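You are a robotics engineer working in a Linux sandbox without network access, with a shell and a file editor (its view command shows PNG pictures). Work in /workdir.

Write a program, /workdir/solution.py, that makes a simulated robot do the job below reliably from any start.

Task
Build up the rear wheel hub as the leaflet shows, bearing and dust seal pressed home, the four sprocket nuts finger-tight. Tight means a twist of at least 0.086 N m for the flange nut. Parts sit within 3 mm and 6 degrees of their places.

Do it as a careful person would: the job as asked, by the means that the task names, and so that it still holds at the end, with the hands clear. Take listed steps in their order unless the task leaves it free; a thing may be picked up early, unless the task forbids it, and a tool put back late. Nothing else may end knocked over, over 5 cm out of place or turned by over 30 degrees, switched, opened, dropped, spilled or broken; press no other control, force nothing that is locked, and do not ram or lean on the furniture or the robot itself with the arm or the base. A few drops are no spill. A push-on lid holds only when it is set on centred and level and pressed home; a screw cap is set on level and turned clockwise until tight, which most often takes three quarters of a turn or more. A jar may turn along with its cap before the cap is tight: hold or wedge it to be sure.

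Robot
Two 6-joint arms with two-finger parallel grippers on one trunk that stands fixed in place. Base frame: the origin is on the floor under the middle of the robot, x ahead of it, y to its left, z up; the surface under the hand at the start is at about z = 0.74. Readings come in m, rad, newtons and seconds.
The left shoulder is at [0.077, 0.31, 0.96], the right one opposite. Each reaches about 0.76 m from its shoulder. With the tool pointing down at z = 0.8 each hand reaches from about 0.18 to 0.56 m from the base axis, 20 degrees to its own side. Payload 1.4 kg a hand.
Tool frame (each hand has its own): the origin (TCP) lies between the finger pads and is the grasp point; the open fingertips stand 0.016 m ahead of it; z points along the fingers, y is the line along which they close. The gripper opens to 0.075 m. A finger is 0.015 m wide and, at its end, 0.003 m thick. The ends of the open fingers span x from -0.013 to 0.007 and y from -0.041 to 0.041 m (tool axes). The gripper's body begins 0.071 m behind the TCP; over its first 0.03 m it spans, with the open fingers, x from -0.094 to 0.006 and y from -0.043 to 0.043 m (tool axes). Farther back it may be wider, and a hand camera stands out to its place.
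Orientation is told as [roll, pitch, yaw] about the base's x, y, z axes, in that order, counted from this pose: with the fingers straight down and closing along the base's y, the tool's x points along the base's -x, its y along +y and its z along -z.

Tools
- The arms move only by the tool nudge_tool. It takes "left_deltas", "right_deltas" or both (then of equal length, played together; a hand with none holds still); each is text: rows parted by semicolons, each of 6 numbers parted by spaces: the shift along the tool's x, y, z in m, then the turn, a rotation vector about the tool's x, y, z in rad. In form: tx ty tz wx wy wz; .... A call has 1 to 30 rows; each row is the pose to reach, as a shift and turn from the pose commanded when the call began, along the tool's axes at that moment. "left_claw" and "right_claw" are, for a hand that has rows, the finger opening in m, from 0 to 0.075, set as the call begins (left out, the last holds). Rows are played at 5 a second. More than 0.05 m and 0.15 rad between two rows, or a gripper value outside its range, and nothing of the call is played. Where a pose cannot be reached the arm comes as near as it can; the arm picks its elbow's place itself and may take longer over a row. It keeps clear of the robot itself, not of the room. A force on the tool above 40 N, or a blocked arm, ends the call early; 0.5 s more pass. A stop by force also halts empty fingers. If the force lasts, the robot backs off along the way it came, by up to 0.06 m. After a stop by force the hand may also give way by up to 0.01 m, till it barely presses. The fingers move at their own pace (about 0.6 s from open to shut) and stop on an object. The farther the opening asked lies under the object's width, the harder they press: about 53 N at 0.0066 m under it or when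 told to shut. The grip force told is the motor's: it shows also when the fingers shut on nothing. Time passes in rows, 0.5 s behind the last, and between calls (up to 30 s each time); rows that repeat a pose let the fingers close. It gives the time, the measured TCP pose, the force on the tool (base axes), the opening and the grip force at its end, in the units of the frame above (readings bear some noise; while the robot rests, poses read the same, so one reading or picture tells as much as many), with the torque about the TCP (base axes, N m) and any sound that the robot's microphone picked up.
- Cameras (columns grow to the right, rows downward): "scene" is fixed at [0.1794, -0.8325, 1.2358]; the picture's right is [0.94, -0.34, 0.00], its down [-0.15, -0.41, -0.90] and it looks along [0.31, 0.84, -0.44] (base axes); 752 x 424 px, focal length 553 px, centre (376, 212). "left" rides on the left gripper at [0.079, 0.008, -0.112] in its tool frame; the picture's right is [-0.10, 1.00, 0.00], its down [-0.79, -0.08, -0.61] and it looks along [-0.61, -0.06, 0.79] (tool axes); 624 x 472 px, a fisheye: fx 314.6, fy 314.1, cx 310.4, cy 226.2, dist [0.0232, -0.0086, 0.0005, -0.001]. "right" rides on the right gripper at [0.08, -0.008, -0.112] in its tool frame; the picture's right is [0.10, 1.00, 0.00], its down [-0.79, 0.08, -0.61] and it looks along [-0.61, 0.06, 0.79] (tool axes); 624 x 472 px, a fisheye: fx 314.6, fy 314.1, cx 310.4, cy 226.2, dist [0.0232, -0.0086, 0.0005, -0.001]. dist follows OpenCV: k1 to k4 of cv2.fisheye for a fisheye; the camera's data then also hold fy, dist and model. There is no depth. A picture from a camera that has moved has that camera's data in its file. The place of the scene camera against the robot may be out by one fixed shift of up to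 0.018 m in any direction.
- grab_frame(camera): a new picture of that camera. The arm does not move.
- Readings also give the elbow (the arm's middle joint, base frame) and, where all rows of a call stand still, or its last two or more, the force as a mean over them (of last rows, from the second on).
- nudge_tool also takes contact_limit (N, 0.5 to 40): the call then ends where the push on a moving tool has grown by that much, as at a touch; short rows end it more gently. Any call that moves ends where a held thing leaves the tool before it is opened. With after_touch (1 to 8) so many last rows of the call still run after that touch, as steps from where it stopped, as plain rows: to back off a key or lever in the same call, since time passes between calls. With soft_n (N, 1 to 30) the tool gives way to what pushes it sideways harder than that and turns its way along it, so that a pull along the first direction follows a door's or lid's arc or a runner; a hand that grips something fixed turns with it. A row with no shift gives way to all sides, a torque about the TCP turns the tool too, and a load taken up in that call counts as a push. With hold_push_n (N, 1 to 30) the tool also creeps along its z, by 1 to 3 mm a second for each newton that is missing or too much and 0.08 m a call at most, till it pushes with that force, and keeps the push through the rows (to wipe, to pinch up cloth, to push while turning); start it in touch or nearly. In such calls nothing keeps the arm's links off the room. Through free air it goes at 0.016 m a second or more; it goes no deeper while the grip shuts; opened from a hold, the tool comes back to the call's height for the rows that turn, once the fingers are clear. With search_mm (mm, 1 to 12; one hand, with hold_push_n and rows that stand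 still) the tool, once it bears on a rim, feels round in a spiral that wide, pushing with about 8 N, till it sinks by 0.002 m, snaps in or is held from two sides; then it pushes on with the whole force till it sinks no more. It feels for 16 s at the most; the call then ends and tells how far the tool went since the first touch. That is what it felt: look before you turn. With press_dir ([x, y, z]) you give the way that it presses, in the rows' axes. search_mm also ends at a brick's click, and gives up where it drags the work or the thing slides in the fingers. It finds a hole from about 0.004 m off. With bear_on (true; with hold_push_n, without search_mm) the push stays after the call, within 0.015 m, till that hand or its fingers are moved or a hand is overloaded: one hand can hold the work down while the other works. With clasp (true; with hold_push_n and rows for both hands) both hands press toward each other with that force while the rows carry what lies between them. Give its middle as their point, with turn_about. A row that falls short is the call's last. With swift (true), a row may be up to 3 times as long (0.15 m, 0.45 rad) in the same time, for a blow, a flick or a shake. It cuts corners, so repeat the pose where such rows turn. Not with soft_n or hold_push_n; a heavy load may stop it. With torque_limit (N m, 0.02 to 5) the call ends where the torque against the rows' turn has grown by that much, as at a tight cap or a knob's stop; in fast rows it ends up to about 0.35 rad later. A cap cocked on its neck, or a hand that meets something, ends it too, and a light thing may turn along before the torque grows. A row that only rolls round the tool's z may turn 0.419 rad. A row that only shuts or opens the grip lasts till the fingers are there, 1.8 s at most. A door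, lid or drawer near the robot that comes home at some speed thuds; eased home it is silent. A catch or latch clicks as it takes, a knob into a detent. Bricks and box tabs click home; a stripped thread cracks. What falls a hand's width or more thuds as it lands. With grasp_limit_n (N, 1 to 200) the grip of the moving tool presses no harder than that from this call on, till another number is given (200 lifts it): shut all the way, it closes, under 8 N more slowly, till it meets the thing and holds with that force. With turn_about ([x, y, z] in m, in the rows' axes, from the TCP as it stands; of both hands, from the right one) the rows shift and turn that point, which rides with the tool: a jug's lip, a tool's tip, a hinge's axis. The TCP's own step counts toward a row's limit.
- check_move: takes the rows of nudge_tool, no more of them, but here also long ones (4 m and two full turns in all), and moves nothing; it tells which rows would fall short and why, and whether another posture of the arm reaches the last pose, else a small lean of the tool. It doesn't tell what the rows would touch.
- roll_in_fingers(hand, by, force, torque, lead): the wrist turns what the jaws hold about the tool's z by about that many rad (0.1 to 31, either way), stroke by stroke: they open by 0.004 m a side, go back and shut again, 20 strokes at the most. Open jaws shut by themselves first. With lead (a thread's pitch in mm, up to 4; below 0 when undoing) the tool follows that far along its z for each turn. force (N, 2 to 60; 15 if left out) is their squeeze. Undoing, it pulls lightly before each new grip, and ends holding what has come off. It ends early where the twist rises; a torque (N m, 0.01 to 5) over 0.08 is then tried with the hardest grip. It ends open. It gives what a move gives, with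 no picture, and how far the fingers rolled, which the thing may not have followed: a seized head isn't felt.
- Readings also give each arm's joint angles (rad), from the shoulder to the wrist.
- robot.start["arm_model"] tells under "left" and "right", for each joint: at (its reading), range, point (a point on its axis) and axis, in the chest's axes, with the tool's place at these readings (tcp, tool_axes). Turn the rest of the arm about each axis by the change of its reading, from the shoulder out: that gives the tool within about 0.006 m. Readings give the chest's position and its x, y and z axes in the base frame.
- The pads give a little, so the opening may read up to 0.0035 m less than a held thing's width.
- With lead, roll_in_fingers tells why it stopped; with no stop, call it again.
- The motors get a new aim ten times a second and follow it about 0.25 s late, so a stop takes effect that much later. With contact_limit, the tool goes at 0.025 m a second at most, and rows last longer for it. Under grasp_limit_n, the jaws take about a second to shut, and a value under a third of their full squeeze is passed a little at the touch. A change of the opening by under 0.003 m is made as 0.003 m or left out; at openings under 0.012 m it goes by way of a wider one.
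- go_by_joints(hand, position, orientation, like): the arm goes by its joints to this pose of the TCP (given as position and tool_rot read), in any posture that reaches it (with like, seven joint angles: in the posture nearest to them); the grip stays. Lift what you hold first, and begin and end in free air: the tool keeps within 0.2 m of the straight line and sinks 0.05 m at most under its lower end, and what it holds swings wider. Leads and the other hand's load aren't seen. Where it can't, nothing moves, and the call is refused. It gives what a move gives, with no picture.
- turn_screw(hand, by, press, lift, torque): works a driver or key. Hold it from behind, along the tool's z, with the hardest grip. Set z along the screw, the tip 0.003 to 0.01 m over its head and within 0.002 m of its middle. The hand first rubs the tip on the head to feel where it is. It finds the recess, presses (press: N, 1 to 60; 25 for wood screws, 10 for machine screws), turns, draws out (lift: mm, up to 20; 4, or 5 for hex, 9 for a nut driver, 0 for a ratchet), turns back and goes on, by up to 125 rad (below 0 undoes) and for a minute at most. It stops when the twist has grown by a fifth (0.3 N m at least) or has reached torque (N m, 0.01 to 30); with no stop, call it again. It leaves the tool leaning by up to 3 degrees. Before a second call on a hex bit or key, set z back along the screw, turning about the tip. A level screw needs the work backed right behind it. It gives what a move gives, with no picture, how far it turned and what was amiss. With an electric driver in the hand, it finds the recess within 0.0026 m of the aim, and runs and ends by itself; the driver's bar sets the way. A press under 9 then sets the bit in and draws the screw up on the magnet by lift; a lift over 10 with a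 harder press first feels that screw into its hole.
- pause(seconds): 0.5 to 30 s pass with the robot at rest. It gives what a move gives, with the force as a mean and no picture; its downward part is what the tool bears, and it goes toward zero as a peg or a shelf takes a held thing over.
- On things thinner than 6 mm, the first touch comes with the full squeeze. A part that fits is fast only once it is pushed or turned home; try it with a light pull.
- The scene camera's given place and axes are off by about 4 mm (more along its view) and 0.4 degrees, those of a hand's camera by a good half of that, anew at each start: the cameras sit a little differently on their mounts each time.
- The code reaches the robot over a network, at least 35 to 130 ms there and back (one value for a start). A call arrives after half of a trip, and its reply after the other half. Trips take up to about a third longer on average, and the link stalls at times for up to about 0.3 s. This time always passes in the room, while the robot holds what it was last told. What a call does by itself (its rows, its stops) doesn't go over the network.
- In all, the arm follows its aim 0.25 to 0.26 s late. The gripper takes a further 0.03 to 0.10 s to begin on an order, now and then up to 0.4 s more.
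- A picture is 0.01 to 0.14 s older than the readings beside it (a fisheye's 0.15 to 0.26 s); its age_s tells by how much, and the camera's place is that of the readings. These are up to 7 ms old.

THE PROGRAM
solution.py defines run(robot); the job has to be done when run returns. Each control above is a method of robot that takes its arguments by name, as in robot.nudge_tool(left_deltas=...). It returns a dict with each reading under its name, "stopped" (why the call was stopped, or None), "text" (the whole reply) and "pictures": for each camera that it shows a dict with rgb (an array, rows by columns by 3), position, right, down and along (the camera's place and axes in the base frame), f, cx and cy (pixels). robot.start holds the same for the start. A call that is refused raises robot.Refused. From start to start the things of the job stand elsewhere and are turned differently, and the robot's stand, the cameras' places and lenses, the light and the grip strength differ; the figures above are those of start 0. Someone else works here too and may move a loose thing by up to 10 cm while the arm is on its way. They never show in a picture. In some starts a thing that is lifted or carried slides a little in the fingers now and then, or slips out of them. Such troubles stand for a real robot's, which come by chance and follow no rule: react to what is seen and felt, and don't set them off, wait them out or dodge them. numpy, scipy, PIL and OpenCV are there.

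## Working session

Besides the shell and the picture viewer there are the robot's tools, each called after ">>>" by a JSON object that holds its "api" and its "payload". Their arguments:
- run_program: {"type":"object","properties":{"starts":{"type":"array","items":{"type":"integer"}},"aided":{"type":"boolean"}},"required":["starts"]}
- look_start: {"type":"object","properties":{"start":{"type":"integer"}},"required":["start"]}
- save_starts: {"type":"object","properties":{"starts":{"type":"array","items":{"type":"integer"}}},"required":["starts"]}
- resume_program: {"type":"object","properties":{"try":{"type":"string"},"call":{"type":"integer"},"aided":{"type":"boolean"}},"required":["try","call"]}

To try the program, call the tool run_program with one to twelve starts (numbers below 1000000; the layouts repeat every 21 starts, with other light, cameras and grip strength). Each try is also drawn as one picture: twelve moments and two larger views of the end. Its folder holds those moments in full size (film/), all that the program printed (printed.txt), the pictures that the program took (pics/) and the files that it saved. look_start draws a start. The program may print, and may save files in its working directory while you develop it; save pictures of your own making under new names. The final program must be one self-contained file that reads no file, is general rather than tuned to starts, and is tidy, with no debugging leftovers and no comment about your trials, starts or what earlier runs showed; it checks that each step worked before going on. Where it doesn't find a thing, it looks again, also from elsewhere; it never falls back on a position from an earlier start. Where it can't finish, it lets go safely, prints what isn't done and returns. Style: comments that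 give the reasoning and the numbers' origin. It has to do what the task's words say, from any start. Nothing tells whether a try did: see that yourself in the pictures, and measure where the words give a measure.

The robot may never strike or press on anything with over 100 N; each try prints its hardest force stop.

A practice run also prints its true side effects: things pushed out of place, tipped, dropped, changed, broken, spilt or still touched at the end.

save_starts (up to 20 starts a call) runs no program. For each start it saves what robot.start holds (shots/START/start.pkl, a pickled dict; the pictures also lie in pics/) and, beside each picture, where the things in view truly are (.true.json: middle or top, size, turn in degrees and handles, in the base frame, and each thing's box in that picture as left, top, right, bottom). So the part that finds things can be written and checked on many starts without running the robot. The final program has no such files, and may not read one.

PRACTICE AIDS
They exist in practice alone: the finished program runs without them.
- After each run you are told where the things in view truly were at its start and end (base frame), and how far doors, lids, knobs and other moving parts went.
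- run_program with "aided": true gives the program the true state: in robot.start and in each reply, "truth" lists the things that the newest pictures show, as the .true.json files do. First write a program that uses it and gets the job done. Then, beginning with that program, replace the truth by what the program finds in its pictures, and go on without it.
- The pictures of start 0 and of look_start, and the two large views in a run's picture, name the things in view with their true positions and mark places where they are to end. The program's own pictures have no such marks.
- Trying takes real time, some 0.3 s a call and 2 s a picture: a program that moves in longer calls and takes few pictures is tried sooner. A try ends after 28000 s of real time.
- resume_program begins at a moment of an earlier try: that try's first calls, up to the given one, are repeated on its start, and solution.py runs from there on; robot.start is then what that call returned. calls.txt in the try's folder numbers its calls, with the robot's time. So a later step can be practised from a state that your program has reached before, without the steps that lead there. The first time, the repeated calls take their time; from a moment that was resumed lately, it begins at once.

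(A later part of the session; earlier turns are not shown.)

View /tmp/ends079.png

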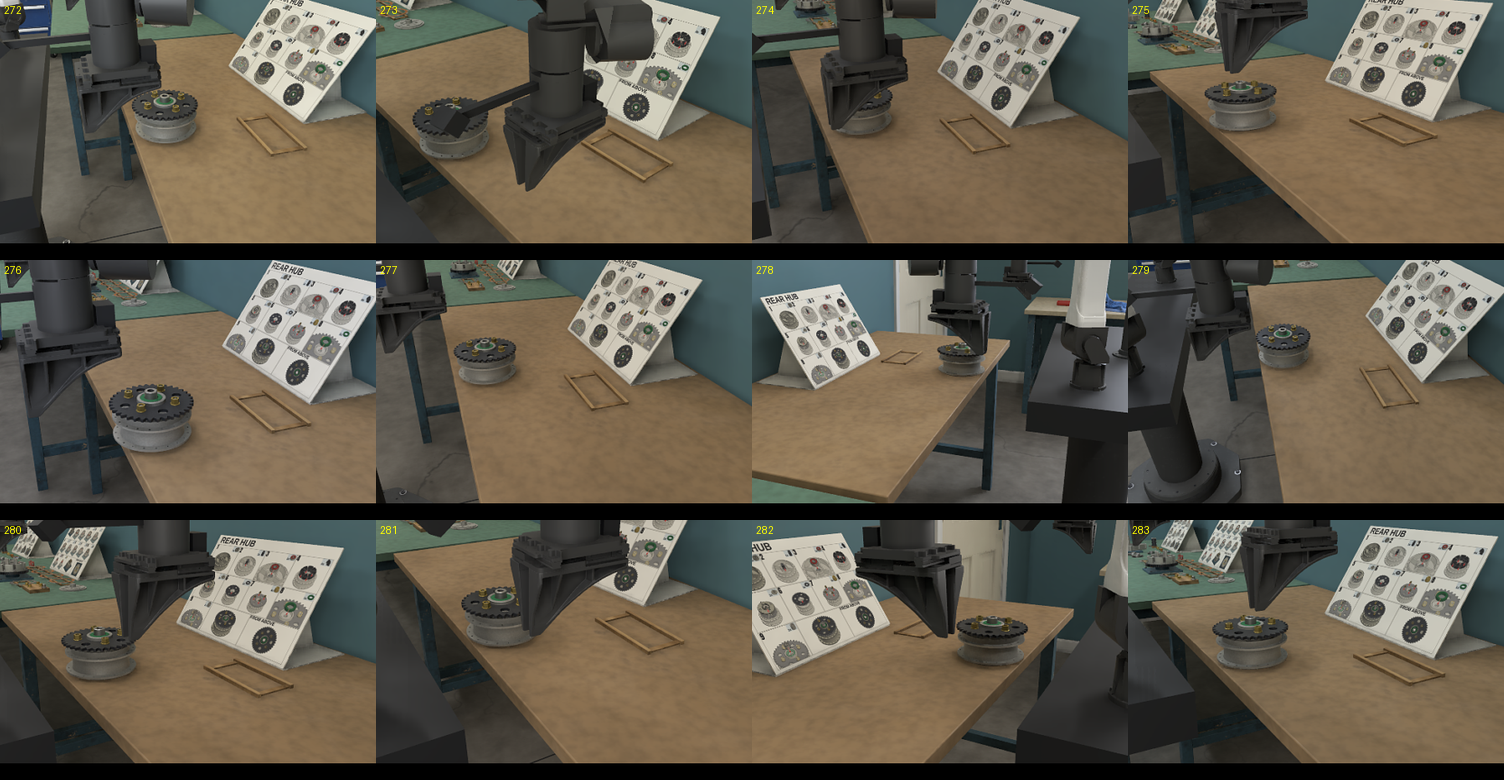

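```bash
cd /workdir; cat src/c_view.py src/d_arm.py | grep -v '^ *LOG('
```

```text
# ---------------------------------------------------------------- pictures and the fitting of shapes to them

SIGHT_STEPS = np.r_[np.arange(1.2, 20, 1.0), np.arange(20, 130, 2.0)] * MM
# The circles of hub and carrier match at any turn, and one edge of a rib is easily taken for the other. So a fit
# is started at each of these turns.
QUARTER_TURN = np.arange(-42, 43, 6) * DEG


def camera_pose(picture):
    left, _, right = np.linalg.svd(np.c_[picture["right"], picture["down"], picture["along"]])
    return rigid(left @ right, picture["position"])


def crowding(pixels, normals, extent):
    """How many edges run together at each point of one, as the circles on a face do that is seen edge-on."""
    apart = (pixels @ (1, 1j) - (pixels @ (1, 1j))[:, None]) / (normals @ (1, 1j))[:, None]
    near = np.exp(-(apart.real / 1.5) ** 2 - (apart.imag / 5) ** 2) * (normals @ normals.T) ** 2
    return np.maximum(near @ extent / (5 * np.sqrt(np.pi)), 1)


class Fit:
    """Where a shape was found, what the picture alone tells of that, and how well its edges matched."""

    def __init__(self, pose, weight, match, extent):
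        self.pose, self.weight, self.match, self.extent = pose, weight, match, extent


def best_fit(fits):
    return max(fits, key=lambda fit: fit.match)


def recent(method):
    """A property that is kept only for the last few views, to save memory."""
    return property(functools.lru_cache(maxsize=4)(method))


class View:
    """A picture of a hand's fisheye camera, taken at the joint readings `joints`."""

    def __init__(self, picture, arm, joints, opening):
        self.rgb, self.arm, self.joints, self.opening = picture["rgb"], arm, joints, opening
        self.focal = np.array([picture["f"], picture["fy"]])
        self.centre = np.array([picture["cx"], picture["cy"]])
        self.bend = np.r_[np.asarray(picture["dist"])[::-1], 1]
        self.locate()

    def locate(self):
        """Takes up the arm's newest calibration."""
        self.tool = self.arm.true_pose(self.joints)
        self.camera = self.tool @ self.arm.mount()
        self.eye, self.to_camera = self.camera[:3, 3], inverse(self.camera)

    @recent
    def image(self):
        return cv2.GaussianBlur(self.rgb.astype(np.float32), (0, 0), 0.6)

    @recent
    def grain(self):
        """The picture's gradients as complex numbers, squared so that they don't tell which side is the brighter."""
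        blurred = cv2.GaussianBlur(self.image, (0, 0), 1.2)
        slope = (cv2.Sobel(blurred, -1, 1, 0) + 1j * cv2.Sobel(blurred, -1, 0, 1)) / 8
        slope = np.take_along_axis(slope, abs(slope).argmax(axis=2)[..., None], 2)[..., 0]
        return (slope ** 2 / (abs(slope) ** 2 + 4)).astype(np.complex64)

    def colours(self):
        """Masks of the materials. Tones are logarithms counted from the bench's wood, which cancels light and cast."""
        red, green, blue = np.moveaxis(np.log(self.image + 4), -1, 0)
        tone, warmth = np.dstack([red - green, blue - green, green]), (red - blue) * (green > 3.5)
        wood = np.median(tone[warmth >= 0.75 * np.percentile(warmth, 85)], axis=0)
        red, blue, light = np.moveaxis(tone - wood, -1, 0)
        plain = (blue - red > 0.22) & (red > -0.45)
        return {"wood": (abs(red) < 0.07) & (abs(blue) < 0.09), "plain": plain,
                "black": plain & (light < -0.25), "grey": plain & (light > -0.45),
                "brass": (blue < -0.1) & (blue + red < -0.15) & (red > -0.3), "red": red > 0.35, "green": red < -0.45}

    def past_hand(self):
        """A mask of the pixels that show something else than the hand and the lens's dark corners."""
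        rows, columns = self.rgb.shape[:2]
        pixels = np.stack(np.meshgrid(np.arange(4, columns, 8), np.arange(4, rows, 8)), -1)
        blind = self.behind_hand(self.eye + self.rays(pixels.reshape(-1, 2))).reshape(pixels.shape[:2])
        blind |= length((pixels - self.centre) / self.focal) > 1.05
        blind = cv2.dilate(np.uint8(blind), np.ones((3, 3)))
        return cv2.resize(blind, (columns, rows), interpolation=cv2.INTER_NEAREST) == 0

    def project(self, points):
        points = apply(self.to_camera, points)
        aside = length(points[..., :2]) + 1e-12
        angle = np.arctan2(aside, points[..., 2])
        scale = angle * np.polyval(self.bend, np.minimum(angle, 1.5) ** 2) / aside
        return points[..., :2] * scale[..., None] * self.focal + self.centre

    def rays(self, pixels):
        flat = (pixels - self.centre) / self.focal
        angle = bent = length(flat) + 1e-12
        for _ in range(4):
            angle = bent / np.polyval(self.bend, angle ** 2)
        rays = np.concatenate([flat * (np.sin(angle) / bent)[..., None], np.cos(angle)[..., None]], -1)
        return rays @ self.camera[:3, :3].T

    def in_frame(self, pixels, margin=5):
        return np.all((pixels > margin) & (pixels < np.array(self.rgb.shape[1::-1]) - 1 - margin), axis=-1)

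    def shows(self, colour, points):
        """The share of these points that show in this colour."""
        pixels = np.float32(self.project(points))[None]
        return cv2.remap(np.uint8(self.colours[colour]), pixels, None, cv2.INTER_NEAREST).mean()

    def hidden(self, points, things):
        """Which points lie behind any of the (shape, pose) pairs."""
        toward = self.eye - points
        sight = points[:, None] + (toward / length(toward)[:, None])[:, None] * SIGHT_STEPS[:, None]
        hidden = np.zeros(len(points), bool)
        for shape, pose in things:
            hidden |= shape.contains(apply(inverse(pose), sight)).any(axis=1)
        return hidden

    def behind_hand(self, points):
        toward = self.eye - points
        # The hand lies between 0.06 and 0.2 m from its camera.
        ranges = np.minimum(np.arange(0.06, 0.2, 1.5 * MM), length(toward)[:, None] - MM)
        sight = self.eye - (toward / length(toward)[:, None])[:, None] * ranges[..., None]
        return gripper(self.opening).contains(apply(inverse(self.tool), sight)).any(axis=1)

    def seen_edges(self, shape, pose, others, past_hand=True):
        """The shape's edges, in its own frame, that nothing hides."""
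        edges = shape.outline(apply(inverse(pose), self.eye))
        edges = edges[self.in_frame(self.project(apply(pose, edges[:, :3])))]
        points = apply(pose, edges[:, :3])
        hidden = self.hidden(points, [(shape, pose), *others])
        return edges[~(hidden | self.behind_hand(points))] if past_hand else edges[~hidden]

    def trace(self, edges, pose):
        """Points, pixels, the unit normals there and the pixels that each point stands for."""
        points = apply(pose, edges[:, :3])
        pixels = self.project(points)
        along = self.project(points + edges[:, 3:] @ pose[:3, :3].T * 0.1) - pixels
        extent = length(along) + 1e-9
        return points, pixels, along[:, ::-1] * [-1, 1] / extent[:, None], extent * 10

    def nearest_edges(self, pixels, normals, reach):
        """How far along each normal the likeliest step in colour lies, and its contrast."""
        steps = np.arange(-reach - 1, reach + 1.01, 0.5)
        image, colours = self.image, 0
        for aside in (-1, 0, 1):
            spots = (pixels + aside * normals[:, ::-1] * [-1, 1])[:, None] + normals[:, None] * steps[:, None]
            colours = colours + cv2.remap(image, spots.astype(np.float32), None, cv2.INTER_CUBIC) / 3
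        slope = length(colours[:, 2:] - colours[:, :-2])
        before, here, after, steps = slope[:, :-2], slope[:, 1:-1], slope[:, 2:], steps[2:-2]
        merit = np.where((here >= before) & (here > after), np.sqrt(here) * np.exp(-(steps / reach) ** 2), 0)
        best = np.arange(len(merit)), merit.argmax(axis=1)
        peak = 0.25 * (before[best] - after[best]) / np.minimum(before[best] - 2 * here[best] + after[best], -1e-6)
        brightness = colours[:, 2:-2][best].mean(axis=1)
        return steps[best[1]] + np.clip(peak, -0.5, 0.5), (merit[best] > 0) * here[best] / (3 + 0.03 * brightness)

    def fit(self, shape, guess, doubt, others=(), reach=4, past_hand=True):
        """Moves the shape from `guess` (standard deviations `doubt`) until its edges lie on the picture's."""
        pose, prior = guess, np.diag(1 / doubt ** 2)
        reaches = [r for r in (12, 9, 7, 5, 4, 3) if r <= reach] + [2.5, 2, 2, 1.5, 1.5]
        for count, reach in enumerate(reaches):
            if count in (0, len(reaches) - 3):
                edges = self.seen_edges(shape, pose, others, past_hand)
            if len(edges) < 8:
                return Fit(guess, np.zeros((6, 6)), 0.0, 0.0)
            points, pixels, normals, extent = self.trace(edges, pose)
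            miss, contrast = self.nearest_edges(pixels, normals, reach)
            slopes = np.stack([dot(self.project(points + 1e-5 * axis) - pixels, normals) for axis in np.eye(3)], 1)
            slopes /= 1e-5
            jacobian = np.c_[slopes, np.cross(points - pose[:3, 3], slopes)]
            # An edge is good to a quarter of a pixel over stretches of 15 pixels: about one unit of weight a pixel.
            weights = extent * np.minimum(contrast, 1) / (1 + (miss / (0.3 * reach)) ** 2) * min(1, (2 / reach) ** 2)
            weight, pull = jacobian.T @ (jacobian * weights[:, None]), jacobian.T @ (weights * miss)
            # Blur and chamfers blunt a part's apparent size by some 0.15 mm, and so the range that follows from it.
            ray = np.r_[pose[:3, 3] - self.eye, 0, 0, 0] * 0.15 * MM / shape.radius
            keep = np.eye(6) - np.outer(weight @ ray, ray) / (1 + ray @ weight @ ray)
            weight, pull = keep @ weight, keep @ pull
            pose = moved(pose, np.linalg.solve(weight + prior, pull - prior @ offset(guess, pose)))
        hits, extent = np.minimum(contrast, 1) * np.exp(-(miss / 0.8) ** 2), extent / crowding(pixels, normals, extent)
        return Fit(pose, weight, np.average(hits, weights=extent), extent.sum())

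    def slide(self, shape, pose, radius, others=(), past_hand=True):
        """The pose swung about the camera, by up to `radius` pixels, to where its edges match best."""
        edges = self.seen_edges(shape, pose, others, past_hand)
        if len(edges) < 8:
            return pose
        points, pixels, normals, extent = self.trace(edges, pose)
        field, score = np.pad(self.grain, radius), 0
        for (u, v), normal, size in zip(np.round(pixels).astype(int), normals, extent):
            window = field[v:v + 2 * radius + 1, u:u + 2 * radius + 1]
            score = score + size * (window * complex(normal[0], -normal[1]) ** 2).real
        best = np.array(np.unravel_index(score.argmax(), score.shape)[::-1]) - radius
        ray = points.mean(axis=0) - self.eye
        slopes = [self.project(self.eye + ray + 1e-5 * np.cross(axis, ray)) - self.project(self.eye + ray)
                  for axis in np.eye(3)]
        swing = np.linalg.pinv(np.transpose(slopes) / 1e-5, rcond=1e-3) @ best
        return shift(*self.eye) @ turn(*swing) @ shift(*-self.eye) @ pose

    def seek(self, shape, guess, pixels):
        """The best fit of hub or carrier within so many pixels of a guess that is poor in range, tilt and turn."""
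        doubt = spread(20, 20, 4, 6)
        starts = [shift(*(guess[:3, 3] - self.eye) * share) @ guess for share in (-0.1, 0, 0.1)]
        rough = best_fit(self.fit(shape, self.slide(shape, start, pixels), doubt, reach=9) for start in starts)
        return best_fit(self.fit(shape, rough.pose @ turn(z=yaw), doubt, reach=5) for yaw in QUARTER_TURN)

# ---------------------------------------------------------------- the arms

SHOULDERS = {"left": np.array([0.06, 0.3, 0.96]), "right": np.array([0.06, -0.3, 0.96])}
# From the arm's model: shoulder offset, upper arm, forearm (across, along), wrist, and the TCP
# along and beside the roll axis.
SHOULDER, UPPER, FORE, WRIST, REACH, ASIDE = 0.02, 0.264, (0.06, 0.245), 0.074, 0.1663, 0.044
FORE_LENGTH, FORE_ANGLE = np.hypot(*FORE), np.arctan2(*FORE)
# The elbow stays bent by 0.36 rad: nearer the stretch, the joints' friction reads as a force that stops the arm.
LIMITS = np.array([[-1.7, -0.6, FORE_ANGLE + 0.36, -1.5, -1.2, -2.0], [1.7, 1.9, 2.6, 1.5, 1.2, 2.0]])
STIFFNESS = np.array([80.0, 80.0, 80.0, 10.0, 10.0, 10.0])
# What may be amiss with an arm, as standard deviations: the zero of each joint, the sag of
# three joints, the place and the tilt of its foot, and the camera's seat (shift, turn).
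ERROR_SIZES = np.r_[np.array([1.5, 1.5, 1.5, 4, 2, 4, 0.4, 0.4, 0.6]) * DEG, [12 * MM] * 3, [0.7 * DEG] * 2,
                    np.array([1.5, 1.5, 3.5]) * MM, [0.25 * DEG] * 3]


def forward(joints):
    """The TCP's pose, from the shoulder, for one set of joint angles or a stack of them."""
    swing, upper, elbow, pitch, side, roll = np.moveaxis(joints, -1, 0)
    fore, wrist = upper + elbow - FORE_ANGLE, upper + elbow + pitch
    out = SHOULDER + UPPER * np.sin(upper) + FORE_LENGTH * np.sin(fore) + WRIST * np.sin(wrist)
    up = UPPER * np.cos(upper) + FORE_LENGTH * np.cos(fore) + WRIST * np.cos(wrist)
    axes = (Rotation.from_euler("ZYX", np.stack([swing, wrist, side], -1))
            * Rotation.from_rotvec(roll[..., None] * UP)).as_matrix()
    pose = np.zeros(axes.shape[:-2] + (4, 4))
    pose[..., :3, :3], pose[..., 3, 3] = axes, 1
    pose[..., :3, 3] = np.stack([out * np.cos(swing), out * np.sin(swing), up], -1) + axes @ [ASIDE, 0, REACH]
    return pose


def backward(pose):
    """The joint angles, elbow up, for a pose from the shoulder; a stretched arm if it is too far."""
    x, z = pose[..., :3, 0], pose[..., :3, 2]
    wrist = pose[..., :3, 3] - ASIDE * x - REACH * z
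    swing = heading(wrist)
    ahead = np.stack([np.cos(swing), np.sin(swing), 0 * swing], -1)
    slope = np.arctan2(dot(z, ahead), z[..., 2]) % (2 * np.pi)
    out, up = dot(wrist, ahead) - SHOULDER - WRIST * np.sin(slope), wrist[..., 2] - WRIST * np.cos(slope)
    bend = np.arccos(np.clip((out ** 2 + up ** 2 - UPPER ** 2 - FORE_LENGTH ** 2) / (2 * UPPER * FORE_LENGTH), -1, 1))
    upper = np.arctan2(out, up) - np.arctan2(FORE_LENGTH * np.sin(bend), UPPER + FORE_LENGTH * np.cos(bend))
    level = np.cos(slope)[..., None] * ahead - np.sin(slope)[..., None] * UP
    side, roll = np.arcsin(dot(z, np.cross(ahead, UP))), np.arctan2(dot(np.cross(level, x), z), dot(level, x))
    return np.stack([swing, upper, bend + FORE_ANGLE, slope - upper - bend - FORE_ANGLE, side, roll], -1)


def joint_errors(joints, errors):
    """What the joints truly have over their readings: their zeros, and a sag with the links' weight."""
    upper, fore, wrist = np.moveaxis(np.sin(np.cumsum(joints[..., 1:4], -1) - [0, FORE_ANGLE, 0]), -1, 0)
    elbow, none = fore + 0.4 * wrist, 0 * wrist
    sag = [none, errors[6] * (1.5 * upper + elbow), errors[7] * elbow, errors[8] * wrist, none, none]
    return errors[:6] + np.stack(sag, -1)


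def jacobian(joints):
    return offset(forward(joints), forward(joints + 1e-5 * np.eye(6))).T / 1e-5


class Arm:
    """One arm with its camera. Poses are true ones; joint angles are as the motors read them."""

    def __init__(self, robot, side, readings, hear):
        self.robot, self.side, self.readings, self.hear = robot, side, readings, hear
        self.errors = np.zeros(len(ERROR_SIZES))
        self.given_mount = inverse(self.read_pose()) @ camera_pose(robot.start["pictures"][side])
        self.aim, self.adrift = self.joints(), True

    # -- what the arm reads, and where it truly is

    def read_pose(self):
        axes = Rotation.from_euler("xyz", self.readings[self.side + "_tool_rot"]).as_matrix() @ DOWNWARD
        return rigid(axes, self.readings[self.side + "_position"])

    def joints(self, read=None):
        return backward(shift(*-SHOULDERS[self.side]) @ (self.read_pose() if read is None else read))

    def opening(self):
        return self.readings[self.side + "_grip_width"]

    def foot(self, errors):
        return shift(*SHOULDERS[self.side] + errors[9:12]) @ turn(*errors[12:14])

    def mount(self, errors=None):
        errors = self.errors if errors is None else errors
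        return self.given_mount @ shift(*errors[14:17]) @ turn(*errors[17:20])

    def true_pose(self, joints, errors=None):
        errors = self.errors if errors is None else errors
        return self.foot(errors) @ forward(joints + joint_errors(joints, errors))

    def pose(self):
        return self.true_pose(self.joints())

    def solve(self, pose):
        true = backward(inverse(self.foot(self.errors)) @ pose)
        return true - joint_errors(true - self.errors[:6], self.errors)

    def slack(self, pose):
        """How many radians the tightest joint has to spare at this pose; below 0 it is out of reach."""
        joints = self.solve(pose)
        # The elbow has to stay bent both as it is read and as it truly is.
        least = LIMITS[0] + [0, 0, max(-self.errors[2], 0), 0, 0, 0]
        return np.minimum(joints - least, LIMITS[1] - joints).min(axis=-1)

    def note(self, reply):
        """Takes in a reply's readings, and passes on its sounds."""
        self.readings.update(reply)
        for sound in re.findall(r"\b(snap|pop)\b", reply["text"]):
            self.hear(sound)

    # -- moving

    def play(self, path, claw=None, **options):
        """Commands a list of joint angles, one a row. Returns why the call stopped early, if it did."""
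        for first in range(0, len(path), 30):
            rows = np.array(path[first:first + 30])
            steps = offset(np.eye(4), inverse(forward(self.aim)) @ forward(rows))
            options[self.side + "_deltas"] = "; ".join(" ".join(f"{value:.5f}" for value in step) for step in steps)
            if claw is not None:
                options[self.side + "_claw"] = float(np.clip(claw, 0, 0.075))
            reply = self.robot.nudge_tool(**options)
            self.note(reply)
            self.adrift |= bool(reply["stopped"]) or "out of reach" in reply["text"]
            self.aim = self.joints() if "the measured one" in reply["text"] else rows[-1]
            if reply["stopped"]:
                return reply["stopped"]
        return None

    def anchor(self):
        """Rows count from the commanded pose, which is unsure after a stop. In free air, this sets it anew."""
        pose, joints = shift(*SHOULDERS[self.side]) @ forward(self.aim), self.readings[self.side + "_joint angles"]
        angles = Rotation.from_matrix(pose[:3, :3] @ DOWNWARD).as_euler("xyz")
        # If the pose is refused, the arm stays adrift and this is tried again at the next one.
        with contextlib.suppress(self.robot.Refused):
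            self.note(self.robot.go_by_joints(hand=self.side, position=pose[:3, 3].tolist(),
                                              orientation=angles.tolist(), like=list(joints)))
            self.adrift = False

    def rows_to(self, joints, pace=35 * MM, start=None):
        """Even steps of the joints, short enough for the limits of a row (0.05 m, 0.15 rad)."""
        start = self.aim if start is None else start
        for count in itertools.count(1):
            path = np.linspace(start, joints, count + 1)
            poses = forward(path)
            steps = offset(poses[:-1], poses[1:])
            if length(steps[:, :3]).max() <= pace and length(steps[:, 3:]).max() <= 0.14:
                return list(path[1:])

    def look(self):
        picture = self.robot.grab_frame(camera=self.side)["pictures"][self.side]
        return View(picture, self, self.joints(camera_pose(picture) @ inverse(self.given_mount)), self.opening())


class Calibration:
    """Finds both arms' errors from pictures of their own fingers and of parts that stand on the bench."""

    def __init__(self, arms):
        self.arms, self.sightings, self.finger_sightings, self.landmarks = arms, [], [], {}

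    @staticmethod
    def whitener(fit, floor):
        """Scales a pose's residual to unit variance; `floor` is what the model itself leaves unexplained."""
        scatter = np.linalg.inv(fit.weight + np.diag(1 / spread(300, 300, 90, 90) ** 2)) + np.diag(floor ** 2)
        return np.linalg.inv(np.linalg.cholesky(scatter))

    def add(self, view, fit, part):
        self.landmarks.setdefault(part, np.r_[fit.pose[:2, 3], yaw_of(fit.pose)])
        self.sightings.append((view.arm, view.joints, view.to_camera @ fit.pose,
                               self.whitener(fit, spread(0.7, 0.7, 0.15, 0.15)), part))

    def add_fingers(self, view):
        shape = fingers(view.opening)
        guess = view.slide(shape, view.tool, 12, past_hand=False)
        fit = view.fit(shape, guess, spread(4, 4, 0.3, 0.3), reach=5, past_hand=False)
        if fit.match > 0.6:
            self.finger_sightings.append((view.arm, view.tool, view.to_camera @ fit.pose,
                                          self.whitener(fit, spread(0.1, 0.1, 0.05, 0.05))))

    def residuals(self, values):
        count = len(ERROR_SIZES)
        poses = {part: upright((x, y, TABLE), yaw)
                 for part, (x, y, yaw) in zip(self.landmarks, values[len(self.arms) * count:].reshape(-1, 3))}
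        blocks = []
        for index, arm in enumerate(self.arms):
            errors = values[index * count:(index + 1) * count]
            mount = arm.mount(errors)
            blocks += [white @ offset(tool, tool @ mount @ seen)
                       for who, tool, seen, white in self.finger_sightings if who is arm]
            own = [sighting[1:] for sighting in self.sightings if sighting[0] is arm]
            if own:
                joints, seen, white, parts = zip(*own)
                miss = offset(np.array([poses[part] for part in parts]),
                              arm.true_pose(np.array(joints), errors) @ mount @ np.array(seen))
                miss[:, 5] = wrapped(miss[:, 5], np.pi / 2)
                blocks += list(np.einsum("nij,nj->ni", white, miss))
        return np.array(blocks)

    def solve(self):
        values = np.concatenate([arm.errors for arm in self.arms] + list(self.landmarks.values()))
        prior = np.r_[np.tile(1 / ERROR_SIZES ** 2, len(self.arms)), np.zeros(3 * len(self.landmarks))]
        for count in range(4):
            miss = self.residuals(values)
            steps = 1e-6 * np.eye(len(values))
            slopes = np.stack([(self.residuals(values + step) - miss).ravel() for step in steps], 1) / 1e-6
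            # Once the estimate is near, a sighting that disagrees with the rest counts for less.
            weights = np.repeat(1 / (1 + (miss ** 2).sum(axis=1) / 25 * (count > 0)), 6)
            values = values - np.linalg.solve(slopes.T @ (slopes * weights[:, None]) + np.diag(prior + 1),
                                              slopes.T @ (weights * miss.ravel()) + prior * values)
        for arm in self.arms:
            arm.errors, values = np.split(values, [len(ERROR_SIZES)])
        for part, (x, y, yaw) in zip(list(self.landmarks), values.reshape(-1, 3)):
            self.landmarks[part], part.pose = np.array([x, y, yaw]), upright((x, y, TABLE), yaw)
        return (miss ** 2).sum(axis=1)
```

```bash
cd /workdir; cat src/f_hand.py | grep -v '^ *LOG('
```

```text
# ---------------------------------------------------------------- a hand at work

GAP = 14 * MM                    # how much wider than a part the fingers stand when they go down over it
SHUT = 13 * MM                   # an opening at which the fingers hide little and don't yet count as a grip
RAKE = 0.06                      # how far a part is drawn that no grip reaches
# Points on the fingers (which move out by half the opening), and on rail, wrist and camera, in the tool's frame.
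FINGER_POINTS = np.array([(x, side * thick, 16 - rise) for side in (-1, 1)
                          for rise, thick in ((0, 3), (6, 4), (13, 5.5), (25, 7.5), (45, 15.5), (62, 22))
                          for x in np.linspace(6, -6.5 - 0.88 * rise, 3 + (rise > 20))]) * MM
BODY_POINTS = np.array([*itertools.product((6, -25, -60, -94), (-46, -15, 15, 46), (-68,)),
                        *itertools.product((-94,), (-45, 0, 45), (-54, -100)),
                        *itertools.product((-79, -9), (-35, 35), (-170, -240)),
                        *itertools.product((75, 97), (-16, 16), (-110, -132))]) * MM
# The wrist's motor stands out on the far side, and doesn't roll with the tool. These points count from the wrist.
MOTOR_POINTS = np.array([*itertools.product((-60, -110), (-30, 30), (-30, 35))]) * MM


class Setback(Exception):
    """A step didn't go as planned. It can be tried again."""


class Hand(Arm):
    def __init__(self, robot, side, readings, bench):
        super().__init__(robot, side, readings, bench.hear)
        self.bench, self.berth = bench, tool_pose((0.25, 0.42 * np.sign(SHOULDERS[side][1]), 0.97), 0)
        # What it holds, the pose of that in the tool's frame, and the opening.
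        self.part, self.grip, self.width = None, None, 0.0
        # What friction leaves an arrival short by, where the last one was, and how many there were in a row.
        self.trim, self.arrival, self.arrivals = np.zeros(6), np.eye(4), 0
        self.tried = []              # the tool's poses for the grips of this step so far

    # -- what can be reached, and how easily

    def range(self, places):
        return length(places[..., :2] - self.foot(self.errors)[:2, 3])

    def outline(self, opening):
        """Points on the hand, and on what it holds, in the tool's frame; also for a list of openings."""
        points = np.vstack([FINGER_POINTS, BODY_POINTS]
                           + ([apply(self.grip, self.part.kind.hull)] if self.part else []))
        outward = np.zeros_like(points)
        outward[:len(FINGER_POINTS), 1] = np.sign(FINGER_POINTS[:, 1]) / 2
        return points + np.multiply.outer(opening, outward)

    def clearance(self, poses, opening, *but):
        points = apply(poses, self.outline(opening))
        heights = np.split(points[..., 2] - TABLE, np.cumsum([len(FINGER_POINTS), len(BODY_POINTS)]), -1)
        tips, body = heights[0].min(axis=-1), heights[1].min(axis=-1)
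        unrolled = Rotation.from_rotvec(-self.solve(poses)[..., 5:] * UP).as_matrix()
        motor = apply(poses, MOTOR_POINTS @ np.swapaxes(unrolled, -1, -2) - (ASIDE, 0, REACH))
        # The fingertips may come right down to the bench.
        return np.minimum(self.bench.clearance(np.concatenate([points, motor], -2), *but),
                          np.where(tips > -MM, body, tips))

    def effort(self, poses, opening, lift, *but):
        """A cost for each of the tool's poses, in radians of lean; infinite if it, or `lift` above it, can't be had."""
        slack = np.minimum(self.slack(poses), self.slack(shift(z=lift) @ poses))
        room = np.zeros(slack.shape)
        room[slack > 0] = self.clearance(poses[slack > 0], np.broadcast_to(opening, slack.shape)[slack > 0], *but)
        cost = (abs(self.solve(poses)[..., 4:]) @ (0.15, 0.05)
                + 1.5 * np.maximum(0.2 - slack, 0) + 40 * np.maximum(12 * MM - room, 0))
        return np.where(room > 2 * MM, cost, np.inf)

    def blinded(self, poses, *but):
        """Whether, at each of the tool's poses, a part stands between the camera and the fingertips."""
        sight = np.linspace((0, 0, TIPS), self.given_mount[:3, 3], 8)[2:-1]
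        return self.bench.clearance(apply(poses, sight), *but) < 0.01

    def digs(self, poses, opening, relief):
        """How deep, at each of the tool's poses, the hand would have to go into what lies beneath it."""
        points = apply(poses, self.outline(opening))
        return np.maximum(lookup(relief, points) - points[..., 2], 0).max(axis=-1)

    def repeats(self, poses):
        """How often a grip has been tried within 0.015 m or 0.3 rad of each of the tool's poses."""
        return sum(np.linalg.norm((poses - pose) * (0.035, 0.035, 0.035, 1), axis=(-2, -1)) < 0.015
                   for pose in self.tried)

    def within_reach(self, pose):
        """The pose, drawn back toward the shoulder as far as need be."""
        out = (pose[:3, 3] - SHOULDERS[self.side]) * [1, 1, 0]
        poses = np.array([shift(*-out / length(out) * back) @ pose for back in np.arange(0, 0.1, 2 * MM)])
        return poses[np.minimum(self.slack(poses), 0).argmax()]

    def vantages(self, point, distances, swings, rolls=(0,), favoured=0.0):
        """The free poses from which the camera sees a point above the fingers, the least contorted first."""
        ahead, poses, costs = heading(point - SHOULDERS[self.side]), [], []
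        for distance, swing, roll, lean in itertools.product(distances, swings, rolls, np.arange(-0.1, 0.9, 0.1)):
            axes = tool_pose((0, 0, 0), ahead + swing, lean) @ turn(z=roll)
            sighted = self.given_mount[:3, 3] + distance * np.array([-0.35, 0, 0.94])
            poses.append(shift(*point - apply(axes, sighted)) @ axes)
            costs.append(abs(lean) + (abs(swing - favoured) if favoured else 0.4 * abs(swing)))
        poses = np.array(poses)[np.argsort(costs)]
        high = poses[:, 2, 3] > TABLE + HUB.height + 0.03
        return poses[high & (self.slack(poses) > 0.05) & (self.clearance(poses, 0.075) > 0.03)]

    # -- moving

    def give(self, joints, force, point=(0, 0, 0)):
        """How far past their place the soft joints have to be aimed to exert this force at a point of the tool."""
        joints = joints + joint_errors(joints, self.errors)
        lever = forward(joints)[:3, :3] @ point
        return jacobian(joints).T @ np.r_[force, np.cross(lever, force)] / STIFFNESS

    def aim_for(self, pose):
        joints = self.solve(moved(pose, self.trim))
        return joints + (self.give(joints, self.part.kind.weight * UP, self.grip[:3, 3]) if self.part else 0)

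    def slipped(self):
        return bool(self.part) and abs(self.opening() - self.width) > 5 * MM

    def move(self, path, claw=None, **options):
        stop = self.play(path, claw, **options)
        if self.slipped():
            raise Setback(f"the {self.part.kind.name} slipped out of the fingers")
        if stop:
            raise Setback(stop)

    def work_jaws(self, claw, rows=4, squeeze=200):
        """Opens or shuts the fingers. Their jolt can read as a force that stops the call; then a second follows."""
        if self.play([self.aim] * rows, claw, grasp_limit_n=squeeze):
            self.move([self.aim] * rows, claw)

    def through(self, aims, pace):
        path = []
        for aim in aims:
            path += self.rows_to(aim, pace, path[-1] if path else None)
        return path

    def climb(self, pose, height):
        """Poses that lead straight up from this one until hand and load are above `height`."""
        rise = height - apply(pose, self.outline(self.opening()))[:, 2].min()
        return [pose] + [self.within_reach(shift(z=z) @ pose)
                         for z in np.linspace(0, rise, int(np.ceil(max(rise, 0) / 0.02)) + 1)[1:]]

    def rise(self, height=None):
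        poses = self.climb(self.pose(), height or self.bench.skyline() + 0.02)[1:]
        if poses:
            self.move(self.through(map(self.aim_for, poses), 0.02))
        if self.adrift:
            self.anchor()

    def travel(self, pose, claw=None, rest=1):
        """Goes up, across and down to a pose, high enough to clear everything on the way."""
        opening = max(self.opening(), claw or 0)
        for height in self.bench.skyline() + np.array([0.02, 0.04, 0.07, 0.11]):
            down = self.climb(pose, height)[::-1]
            across = self.rows_to(self.solve(down[0]), 0.015, self.solve(self.climb(self.pose(), height)[-1]))
            if self.clearance(self.true_pose(np.array(across)), opening).min() > 0.012:
                break
        else:
            raise Setback("no clear way for the hand")
        # While this hand was parked, a stop of the other may have reset its commanded pose too.
        self.adrift |= self.parked()
        self.rise(height)
        path = self.through(map(self.aim_for, down[:1] + down), 0.025 if self.part else 0.035)
        self.move(path + path[-1:] * rest, claw)

    def arrive(self, pose):
        """Comes to a pose with every joint turning its usual way, so that friction stops it equally short each time."""
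        if self.slack(pose) < -0.15:
            raise Setback("the hand doesn't reach that far")
        joints, aim = self.solve(pose), self.aim_for(pose)
        axes, drop = turn(z=joints[0])[:3, :3], 12 * MM
        run_up = np.r_[axes @ (-drop * abs(pose[:2, 2] @ axes[:2, 0]), 0, drop), axes @ (2 * DEG, 0, 0)]
        run = joints - self.solve(moved(pose, run_up))
        run[5] = run[5] if abs(run[5]) > 0.015 else 0.02
        self.move(self.rows_to(aim - run, 0.02) + [aim - run * left for left in (1, 0.65, 0.35, 0.15, 0, 0)])
        # Each arrival also has a chance error of about 1 mm, so the trim is a mean over those at one place.
        self.arrivals = self.arrivals + 1 if length(offset(self.arrival, pose)[:3]) < 0.06 else 1
        self.arrival, bound = pose, spread(9, 10, 1.5, 1.5)
        self.trim = np.clip(self.trim + offset(self.pose(), pose) / min(self.arrivals + 0.4, 3.5), -bound, bound)

    def creep(self, *poses, pace=3 * MM):
        """Moves slowly through these poses, and keeps whatever push the arm has."""
        lead = self.aim - self.joints()
        path = self.through([self.solve(pose) + lead for pose in poses], pace)
        self.move(path + path[-1:])

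    def bear(self, down, x=0.0, y=0.0):
        """Pushes down, and to the side, with so many newtons beside the weight of what is held."""
        joints = self.joints()
        path = self.rows_to(joints + self.give(joints, np.array([x, y, -down])), 0.015)
        return self.play(path + path[-1:] * 2)

    def look_at(self, point, distances, swing=0.0):
        """Looks at a point from the first of these distances that can be had, swung round it by about `swing`."""
        for distance in distances:
            poses = self.vantages(np.array(point), [distance], (0, -0.4, 0.4, -0.8, 0.8), favoured=swing)
            if len(poses):
                self.travel(poses[0], None if self.part else SHUT, rest=4)
                return self.look()
        raise Setback("no pose to look from")

    def parked(self):
        return length(self.pose()[:3, 3] - self.berth[:3, 3]) < 0.05

    def park(self):
        if not self.parked():
            self.travel(self.berth)

    # -- taking and letting go

    def sight(self, part, pixels):
        """Looks at a loose part, unless others hide it."""
        view = self.look()
        if pixels > 15 and self.bench.rectify(view, part):
            raise Setback(f"the {part.kind.name} lies otherwise than it seemed to")
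        hidden = view.hidden(apply(part.pose, part.shape.points), self.bench.around(part.pose, part)).mean() > 0.4
        # From close by, fingers and glare spoil the match. Jammed in the hub a part may hardly match at all.
        least = 0 if part.jammed else DOUBTFUL - 0.12 * (pixels < 10)
        if not hidden and self.bench.resight(view, part, pixels) < least:
            self.bench.lose(part)
            raise Setback(f"the {part.kind.name} isn't where it was")
        return view

    def take(self, part, grasp, width):
        """Grips a part, with the tool at `grasp` in its frame. Each look, from nearer, corrects the next move."""
        def above(lift):
            return part.pose @ shift(z=lift) @ grasp

        def still_possible():
            if part.level == TABLE and np.isinf(self.effort(above(0)[None], claw, 0.02, part)[0]):
                raise Setback(f"the {name} has to be taken another way")

        self.tried.append(above(0))
        name, claw = part.kind.name, min(width + GAP, 0.075)
        depth = part.shape.height - apply(grasp, (0, 0, TIPS))[2]
        hover = self.within_reach(above(max(depth + 0.03, 0.05)))
        self.travel(hover, claw, rest=0)
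        self.arrive(hover)
        self.bench.review(self.sight(part, 20), part)
        still_possible()
        self.arrive(self.within_reach(above(depth + 9 * MM)))
        self.sight(part, 8)
        still_possible()
        for tolerance in np.array([1.2, 1.5, 2, 3]) * MM:
            self.arrive(above(0))
            miss = offset(self.sight(part, 4).tool, above(0))
            if length(miss[:2]) < 1.3 * tolerance and abs(miss[2]) < tolerance * (1 + (part.shape.height > 0.02) / 2):
                break
        else:
            raise Setback(f"the fingers don't get round the {name}")
        self.work_jaws(0, 7, part.kind.squeeze)
        # The pads give by up to 3.5 mm, and rubber by more.
        if not -6.5 * MM < self.opening() - width < 3 * MM:
            # It may have been flicked away. Jammed in the hub it stays, to be tried from another side.
            if not part.jammed:
                self.bench.lose(part)
            raise Setback(f"the grip on the {name} is {self.opening() / MM:.1f} mm wide")
        view = self.look()
        fit = view.fit(part.kind.gripped, part.pose, spread(2, 0.7, 0.2 + 200 * part.kind.radius ** 2, 5),
                       self.bench.around(part.pose, part), reach=5)
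        self.hold(part, inverse(view.tool) @ fit.pose)

    def pinch(self, part, grasp, width):
        """Grips a leaning plate by its faces. The camera then sees it edge-on, so the hand goes by earlier looks."""
        pose = part.pose @ grasp
        self.tried.append(pose)
        self.travel(self.within_reach(pose @ shift(z=-0.045)), width + GAP, rest=0)
        for back in (0.035, 0.015, 0):
            self.arrive(pose @ shift(z=-back))
        self.work_jaws(0, 7)
        if not -3.5 * MM < self.opening() - part.shape.height < 3 * MM:
            self.bench.lose(part)
            raise Setback(f"the fingers miss the {part.kind.name}")
        self.hold(part, inverse(self.pose()) @ part.pose)

    def hold(self, part, grip):
        self.bench.parts.remove(part)
        self.part, self.grip, self.width = part, grip, self.opening()

    def let_go(self, pose):
        """Opens the fingers a little; the part is then taken to be at `pose`."""
        part, self.part = self.part, None
        part.pose = pose
        self.bench.parts.append(part)
        self.work_jaws(max(self.width + 0.01, 0.015))
        return part

    def carry_over(self, goal):
        """Carries the held part to above a goal, and looks."""
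        pose = self.climb(goal @ inverse(self.grip), self.bench.skyline() + 0.012)[-1]
        self.travel(pose, rest=0)
        self.arrive(pose)
        return self.look()

    def see_held(self, view, *near):
        """Takes the part's pose in the fingers from a view: it may have slid."""
        kind, guess = self.part.kind, view.tool @ self.grip
        # A picture tells little of a small part's range and tilt: they are let be unless it has clearly shifted.
        doubt, gain = spread(0.3, 0.3, 0.2 + 300 * kind.radius ** 2, 2), 0.12
        guesses, wider = [guess], (1, 1, 1, 3, 3, 2)
        if kind is DAMPERS:
            # Its curved sides let a damper turn and ride up as it is squeezed, or as it meets a rib.
            doubt, gain = spread(1.2, 1.8, 0.7, 3), 0.04
            guesses = [guess @ turn(z=yaw) for yaw in (0, -0.1, 0.1, -0.2, 0.2)]
        elif kind.weight > 1:
            # A heavy part may slide down, which is mostly away from the camera.
            guesses, wider = [shift(z=-drop * MM) @ guess for drop in (0, 4, 8, 12)], (3, 3, 6, 3, 3, 2)
        fit = view.fit(kind.gripped, guess, doubt, near, reach=4)
        if fit.match < SURE + 0.05:
            shifted = best_fit(view.fit(kind.gripped, view.slide(kind.gripped, start, 16, near), doubt * wider, near, 7)
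                               for start in guesses)
            fit = shifted if shifted.match > fit.match + gain else fit
        self.grip = inverse(view.tool) @ fit.pose
        return fit

    def set_down(self, goal):
        """Stands the held part on the bench."""
        self.see_held(self.carry_over(goal))
        self.arrive(shift(z=6 * MM) @ goal @ inverse(self.grip))
        self.creep(shift(z=-2 * MM) @ goal @ inverse(self.grip))
        self.bear(0.5)
        part = self.let_go(levelled(self.pose() @ self.grip, TABLE))
        part.level, part.jammed = TABLE, False
        self.rise()

    def drag(self, goal):
        """Slides the held part along the bench."""
        start = self.pose() @ self.grip
        run = offset(start, goal) * [1, 1, 0, 0, 0, 1]
        way = [moved(start, run * share) @ inverse(self.grip) for share in np.linspace(0, 1, 12)[1:]]
        self.creep(*way, pace=8 * MM)
        self.creep(way[-1])
        self.bear(0)
        part = self.let_go(self.pose() @ self.grip)
        self.rise()
        if part.level > TABLE:
            # It has come down from what it leaned on.
            self.bench.lose(part)
        else:
            self.sight(part, 15)

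    def tip_out(self, goal):
        """Lets go of the held part just over the bench, to fall as it will, and draws the fingers back."""
        self.carry_over(goal)
        pose = goal @ inverse(self.grip)
        self.arrive(shift(z=8 * MM) @ pose)
        self.arrive(pose)
        self.bench.lose(self.let_go(goal))
        self.creep(self.within_reach(shift(z=5 * MM) @ self.pose() @ shift(z=-0.04)), pace=5 * MM)
        self.rise()

    def rake(self, part):
        """Draws a part from beyond any grip. Returns whether there was a way.

        Rolled on its side, the open hand lies almost flat, with its lower finger on the part's top.
        """
        ahead, claw = heading(part.pose[:3, 3] - SHOULDERS[self.side]), 0.05
        points = apply(inverse(upright(part.pose[:3, 3], ahead)) @ part.pose, part.shape.points)
        # Reaching over the far edge, the slanting finger hooks the part; short of it there is only friction.
        edge = points[abs(points[:, 1]) < max(abs(points[:, 1]).min() + MM, 7 * MM), 0].max() + 4 * MM
        choices = list(itertools.product(np.arange(edge, -3 * MM, -2 * MM), np.arange(0.8, 1.4, 0.03), (-1, 1)))
        # The fingertips stand 0.24 rad off the wrist's axis. Swung by as much, they reach farthest.
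        poses = np.array([turn(z=ahead) @ tool_pose((out, 0, part.shape.height), -0.24 * side, lean)
                          @ turn(z=side * np.pi / 2) @ shift(y=side * (claw / 2 + 3 * MM), z=-TIPS)
                          for out, lean, side in choices])
        back = turn(z=ahead) @ shift(-RAKE) @ turn(z=-ahead)
        costs = sum(self.effort(way @ shift(*part.pose[:3, 3]) @ poses, claw, 0.02, part) for way in (np.eye(4), back))
        costs += np.array(choices) @ (-150, 1, 0)
        track = np.linspace(part.pose[:2, 3], (back @ part.pose)[:2, 3], 8)
        if np.isinf(costs.min()) or self.bench.gaps(track, part).min() < part.kind.radius:
            return False

        def above(lift):
            return shift(*part.pose[:3, 3] + lift * UP) @ poses[costs.argmin()]

        self.travel(self.within_reach(above(0.03)), claw, rest=0)
        for lift in (0.02, 8 * MM, 5 * MM):
            self.arrive(self.within_reach(above(lift)))
            self.sight(part, 15)
        self.creep(shift(z=-8 * MM) @ self.pose())
        self.bear(3)
        start = self.pose()
        self.creep(*[shift(*back[:3, 3] * share) @ start for share in np.linspace(0, 1, 7)[1:]])
        part.pose = back @ part.pose
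        self.bench.lose(part)
        self.rise()
        return True
```

```bash
cd /workdir; cmp solution.py sol_079.py && echo same; df -h /workdir | tail -1
```

```text
same
/dev/vda        252G   41G   41G  51% /
```

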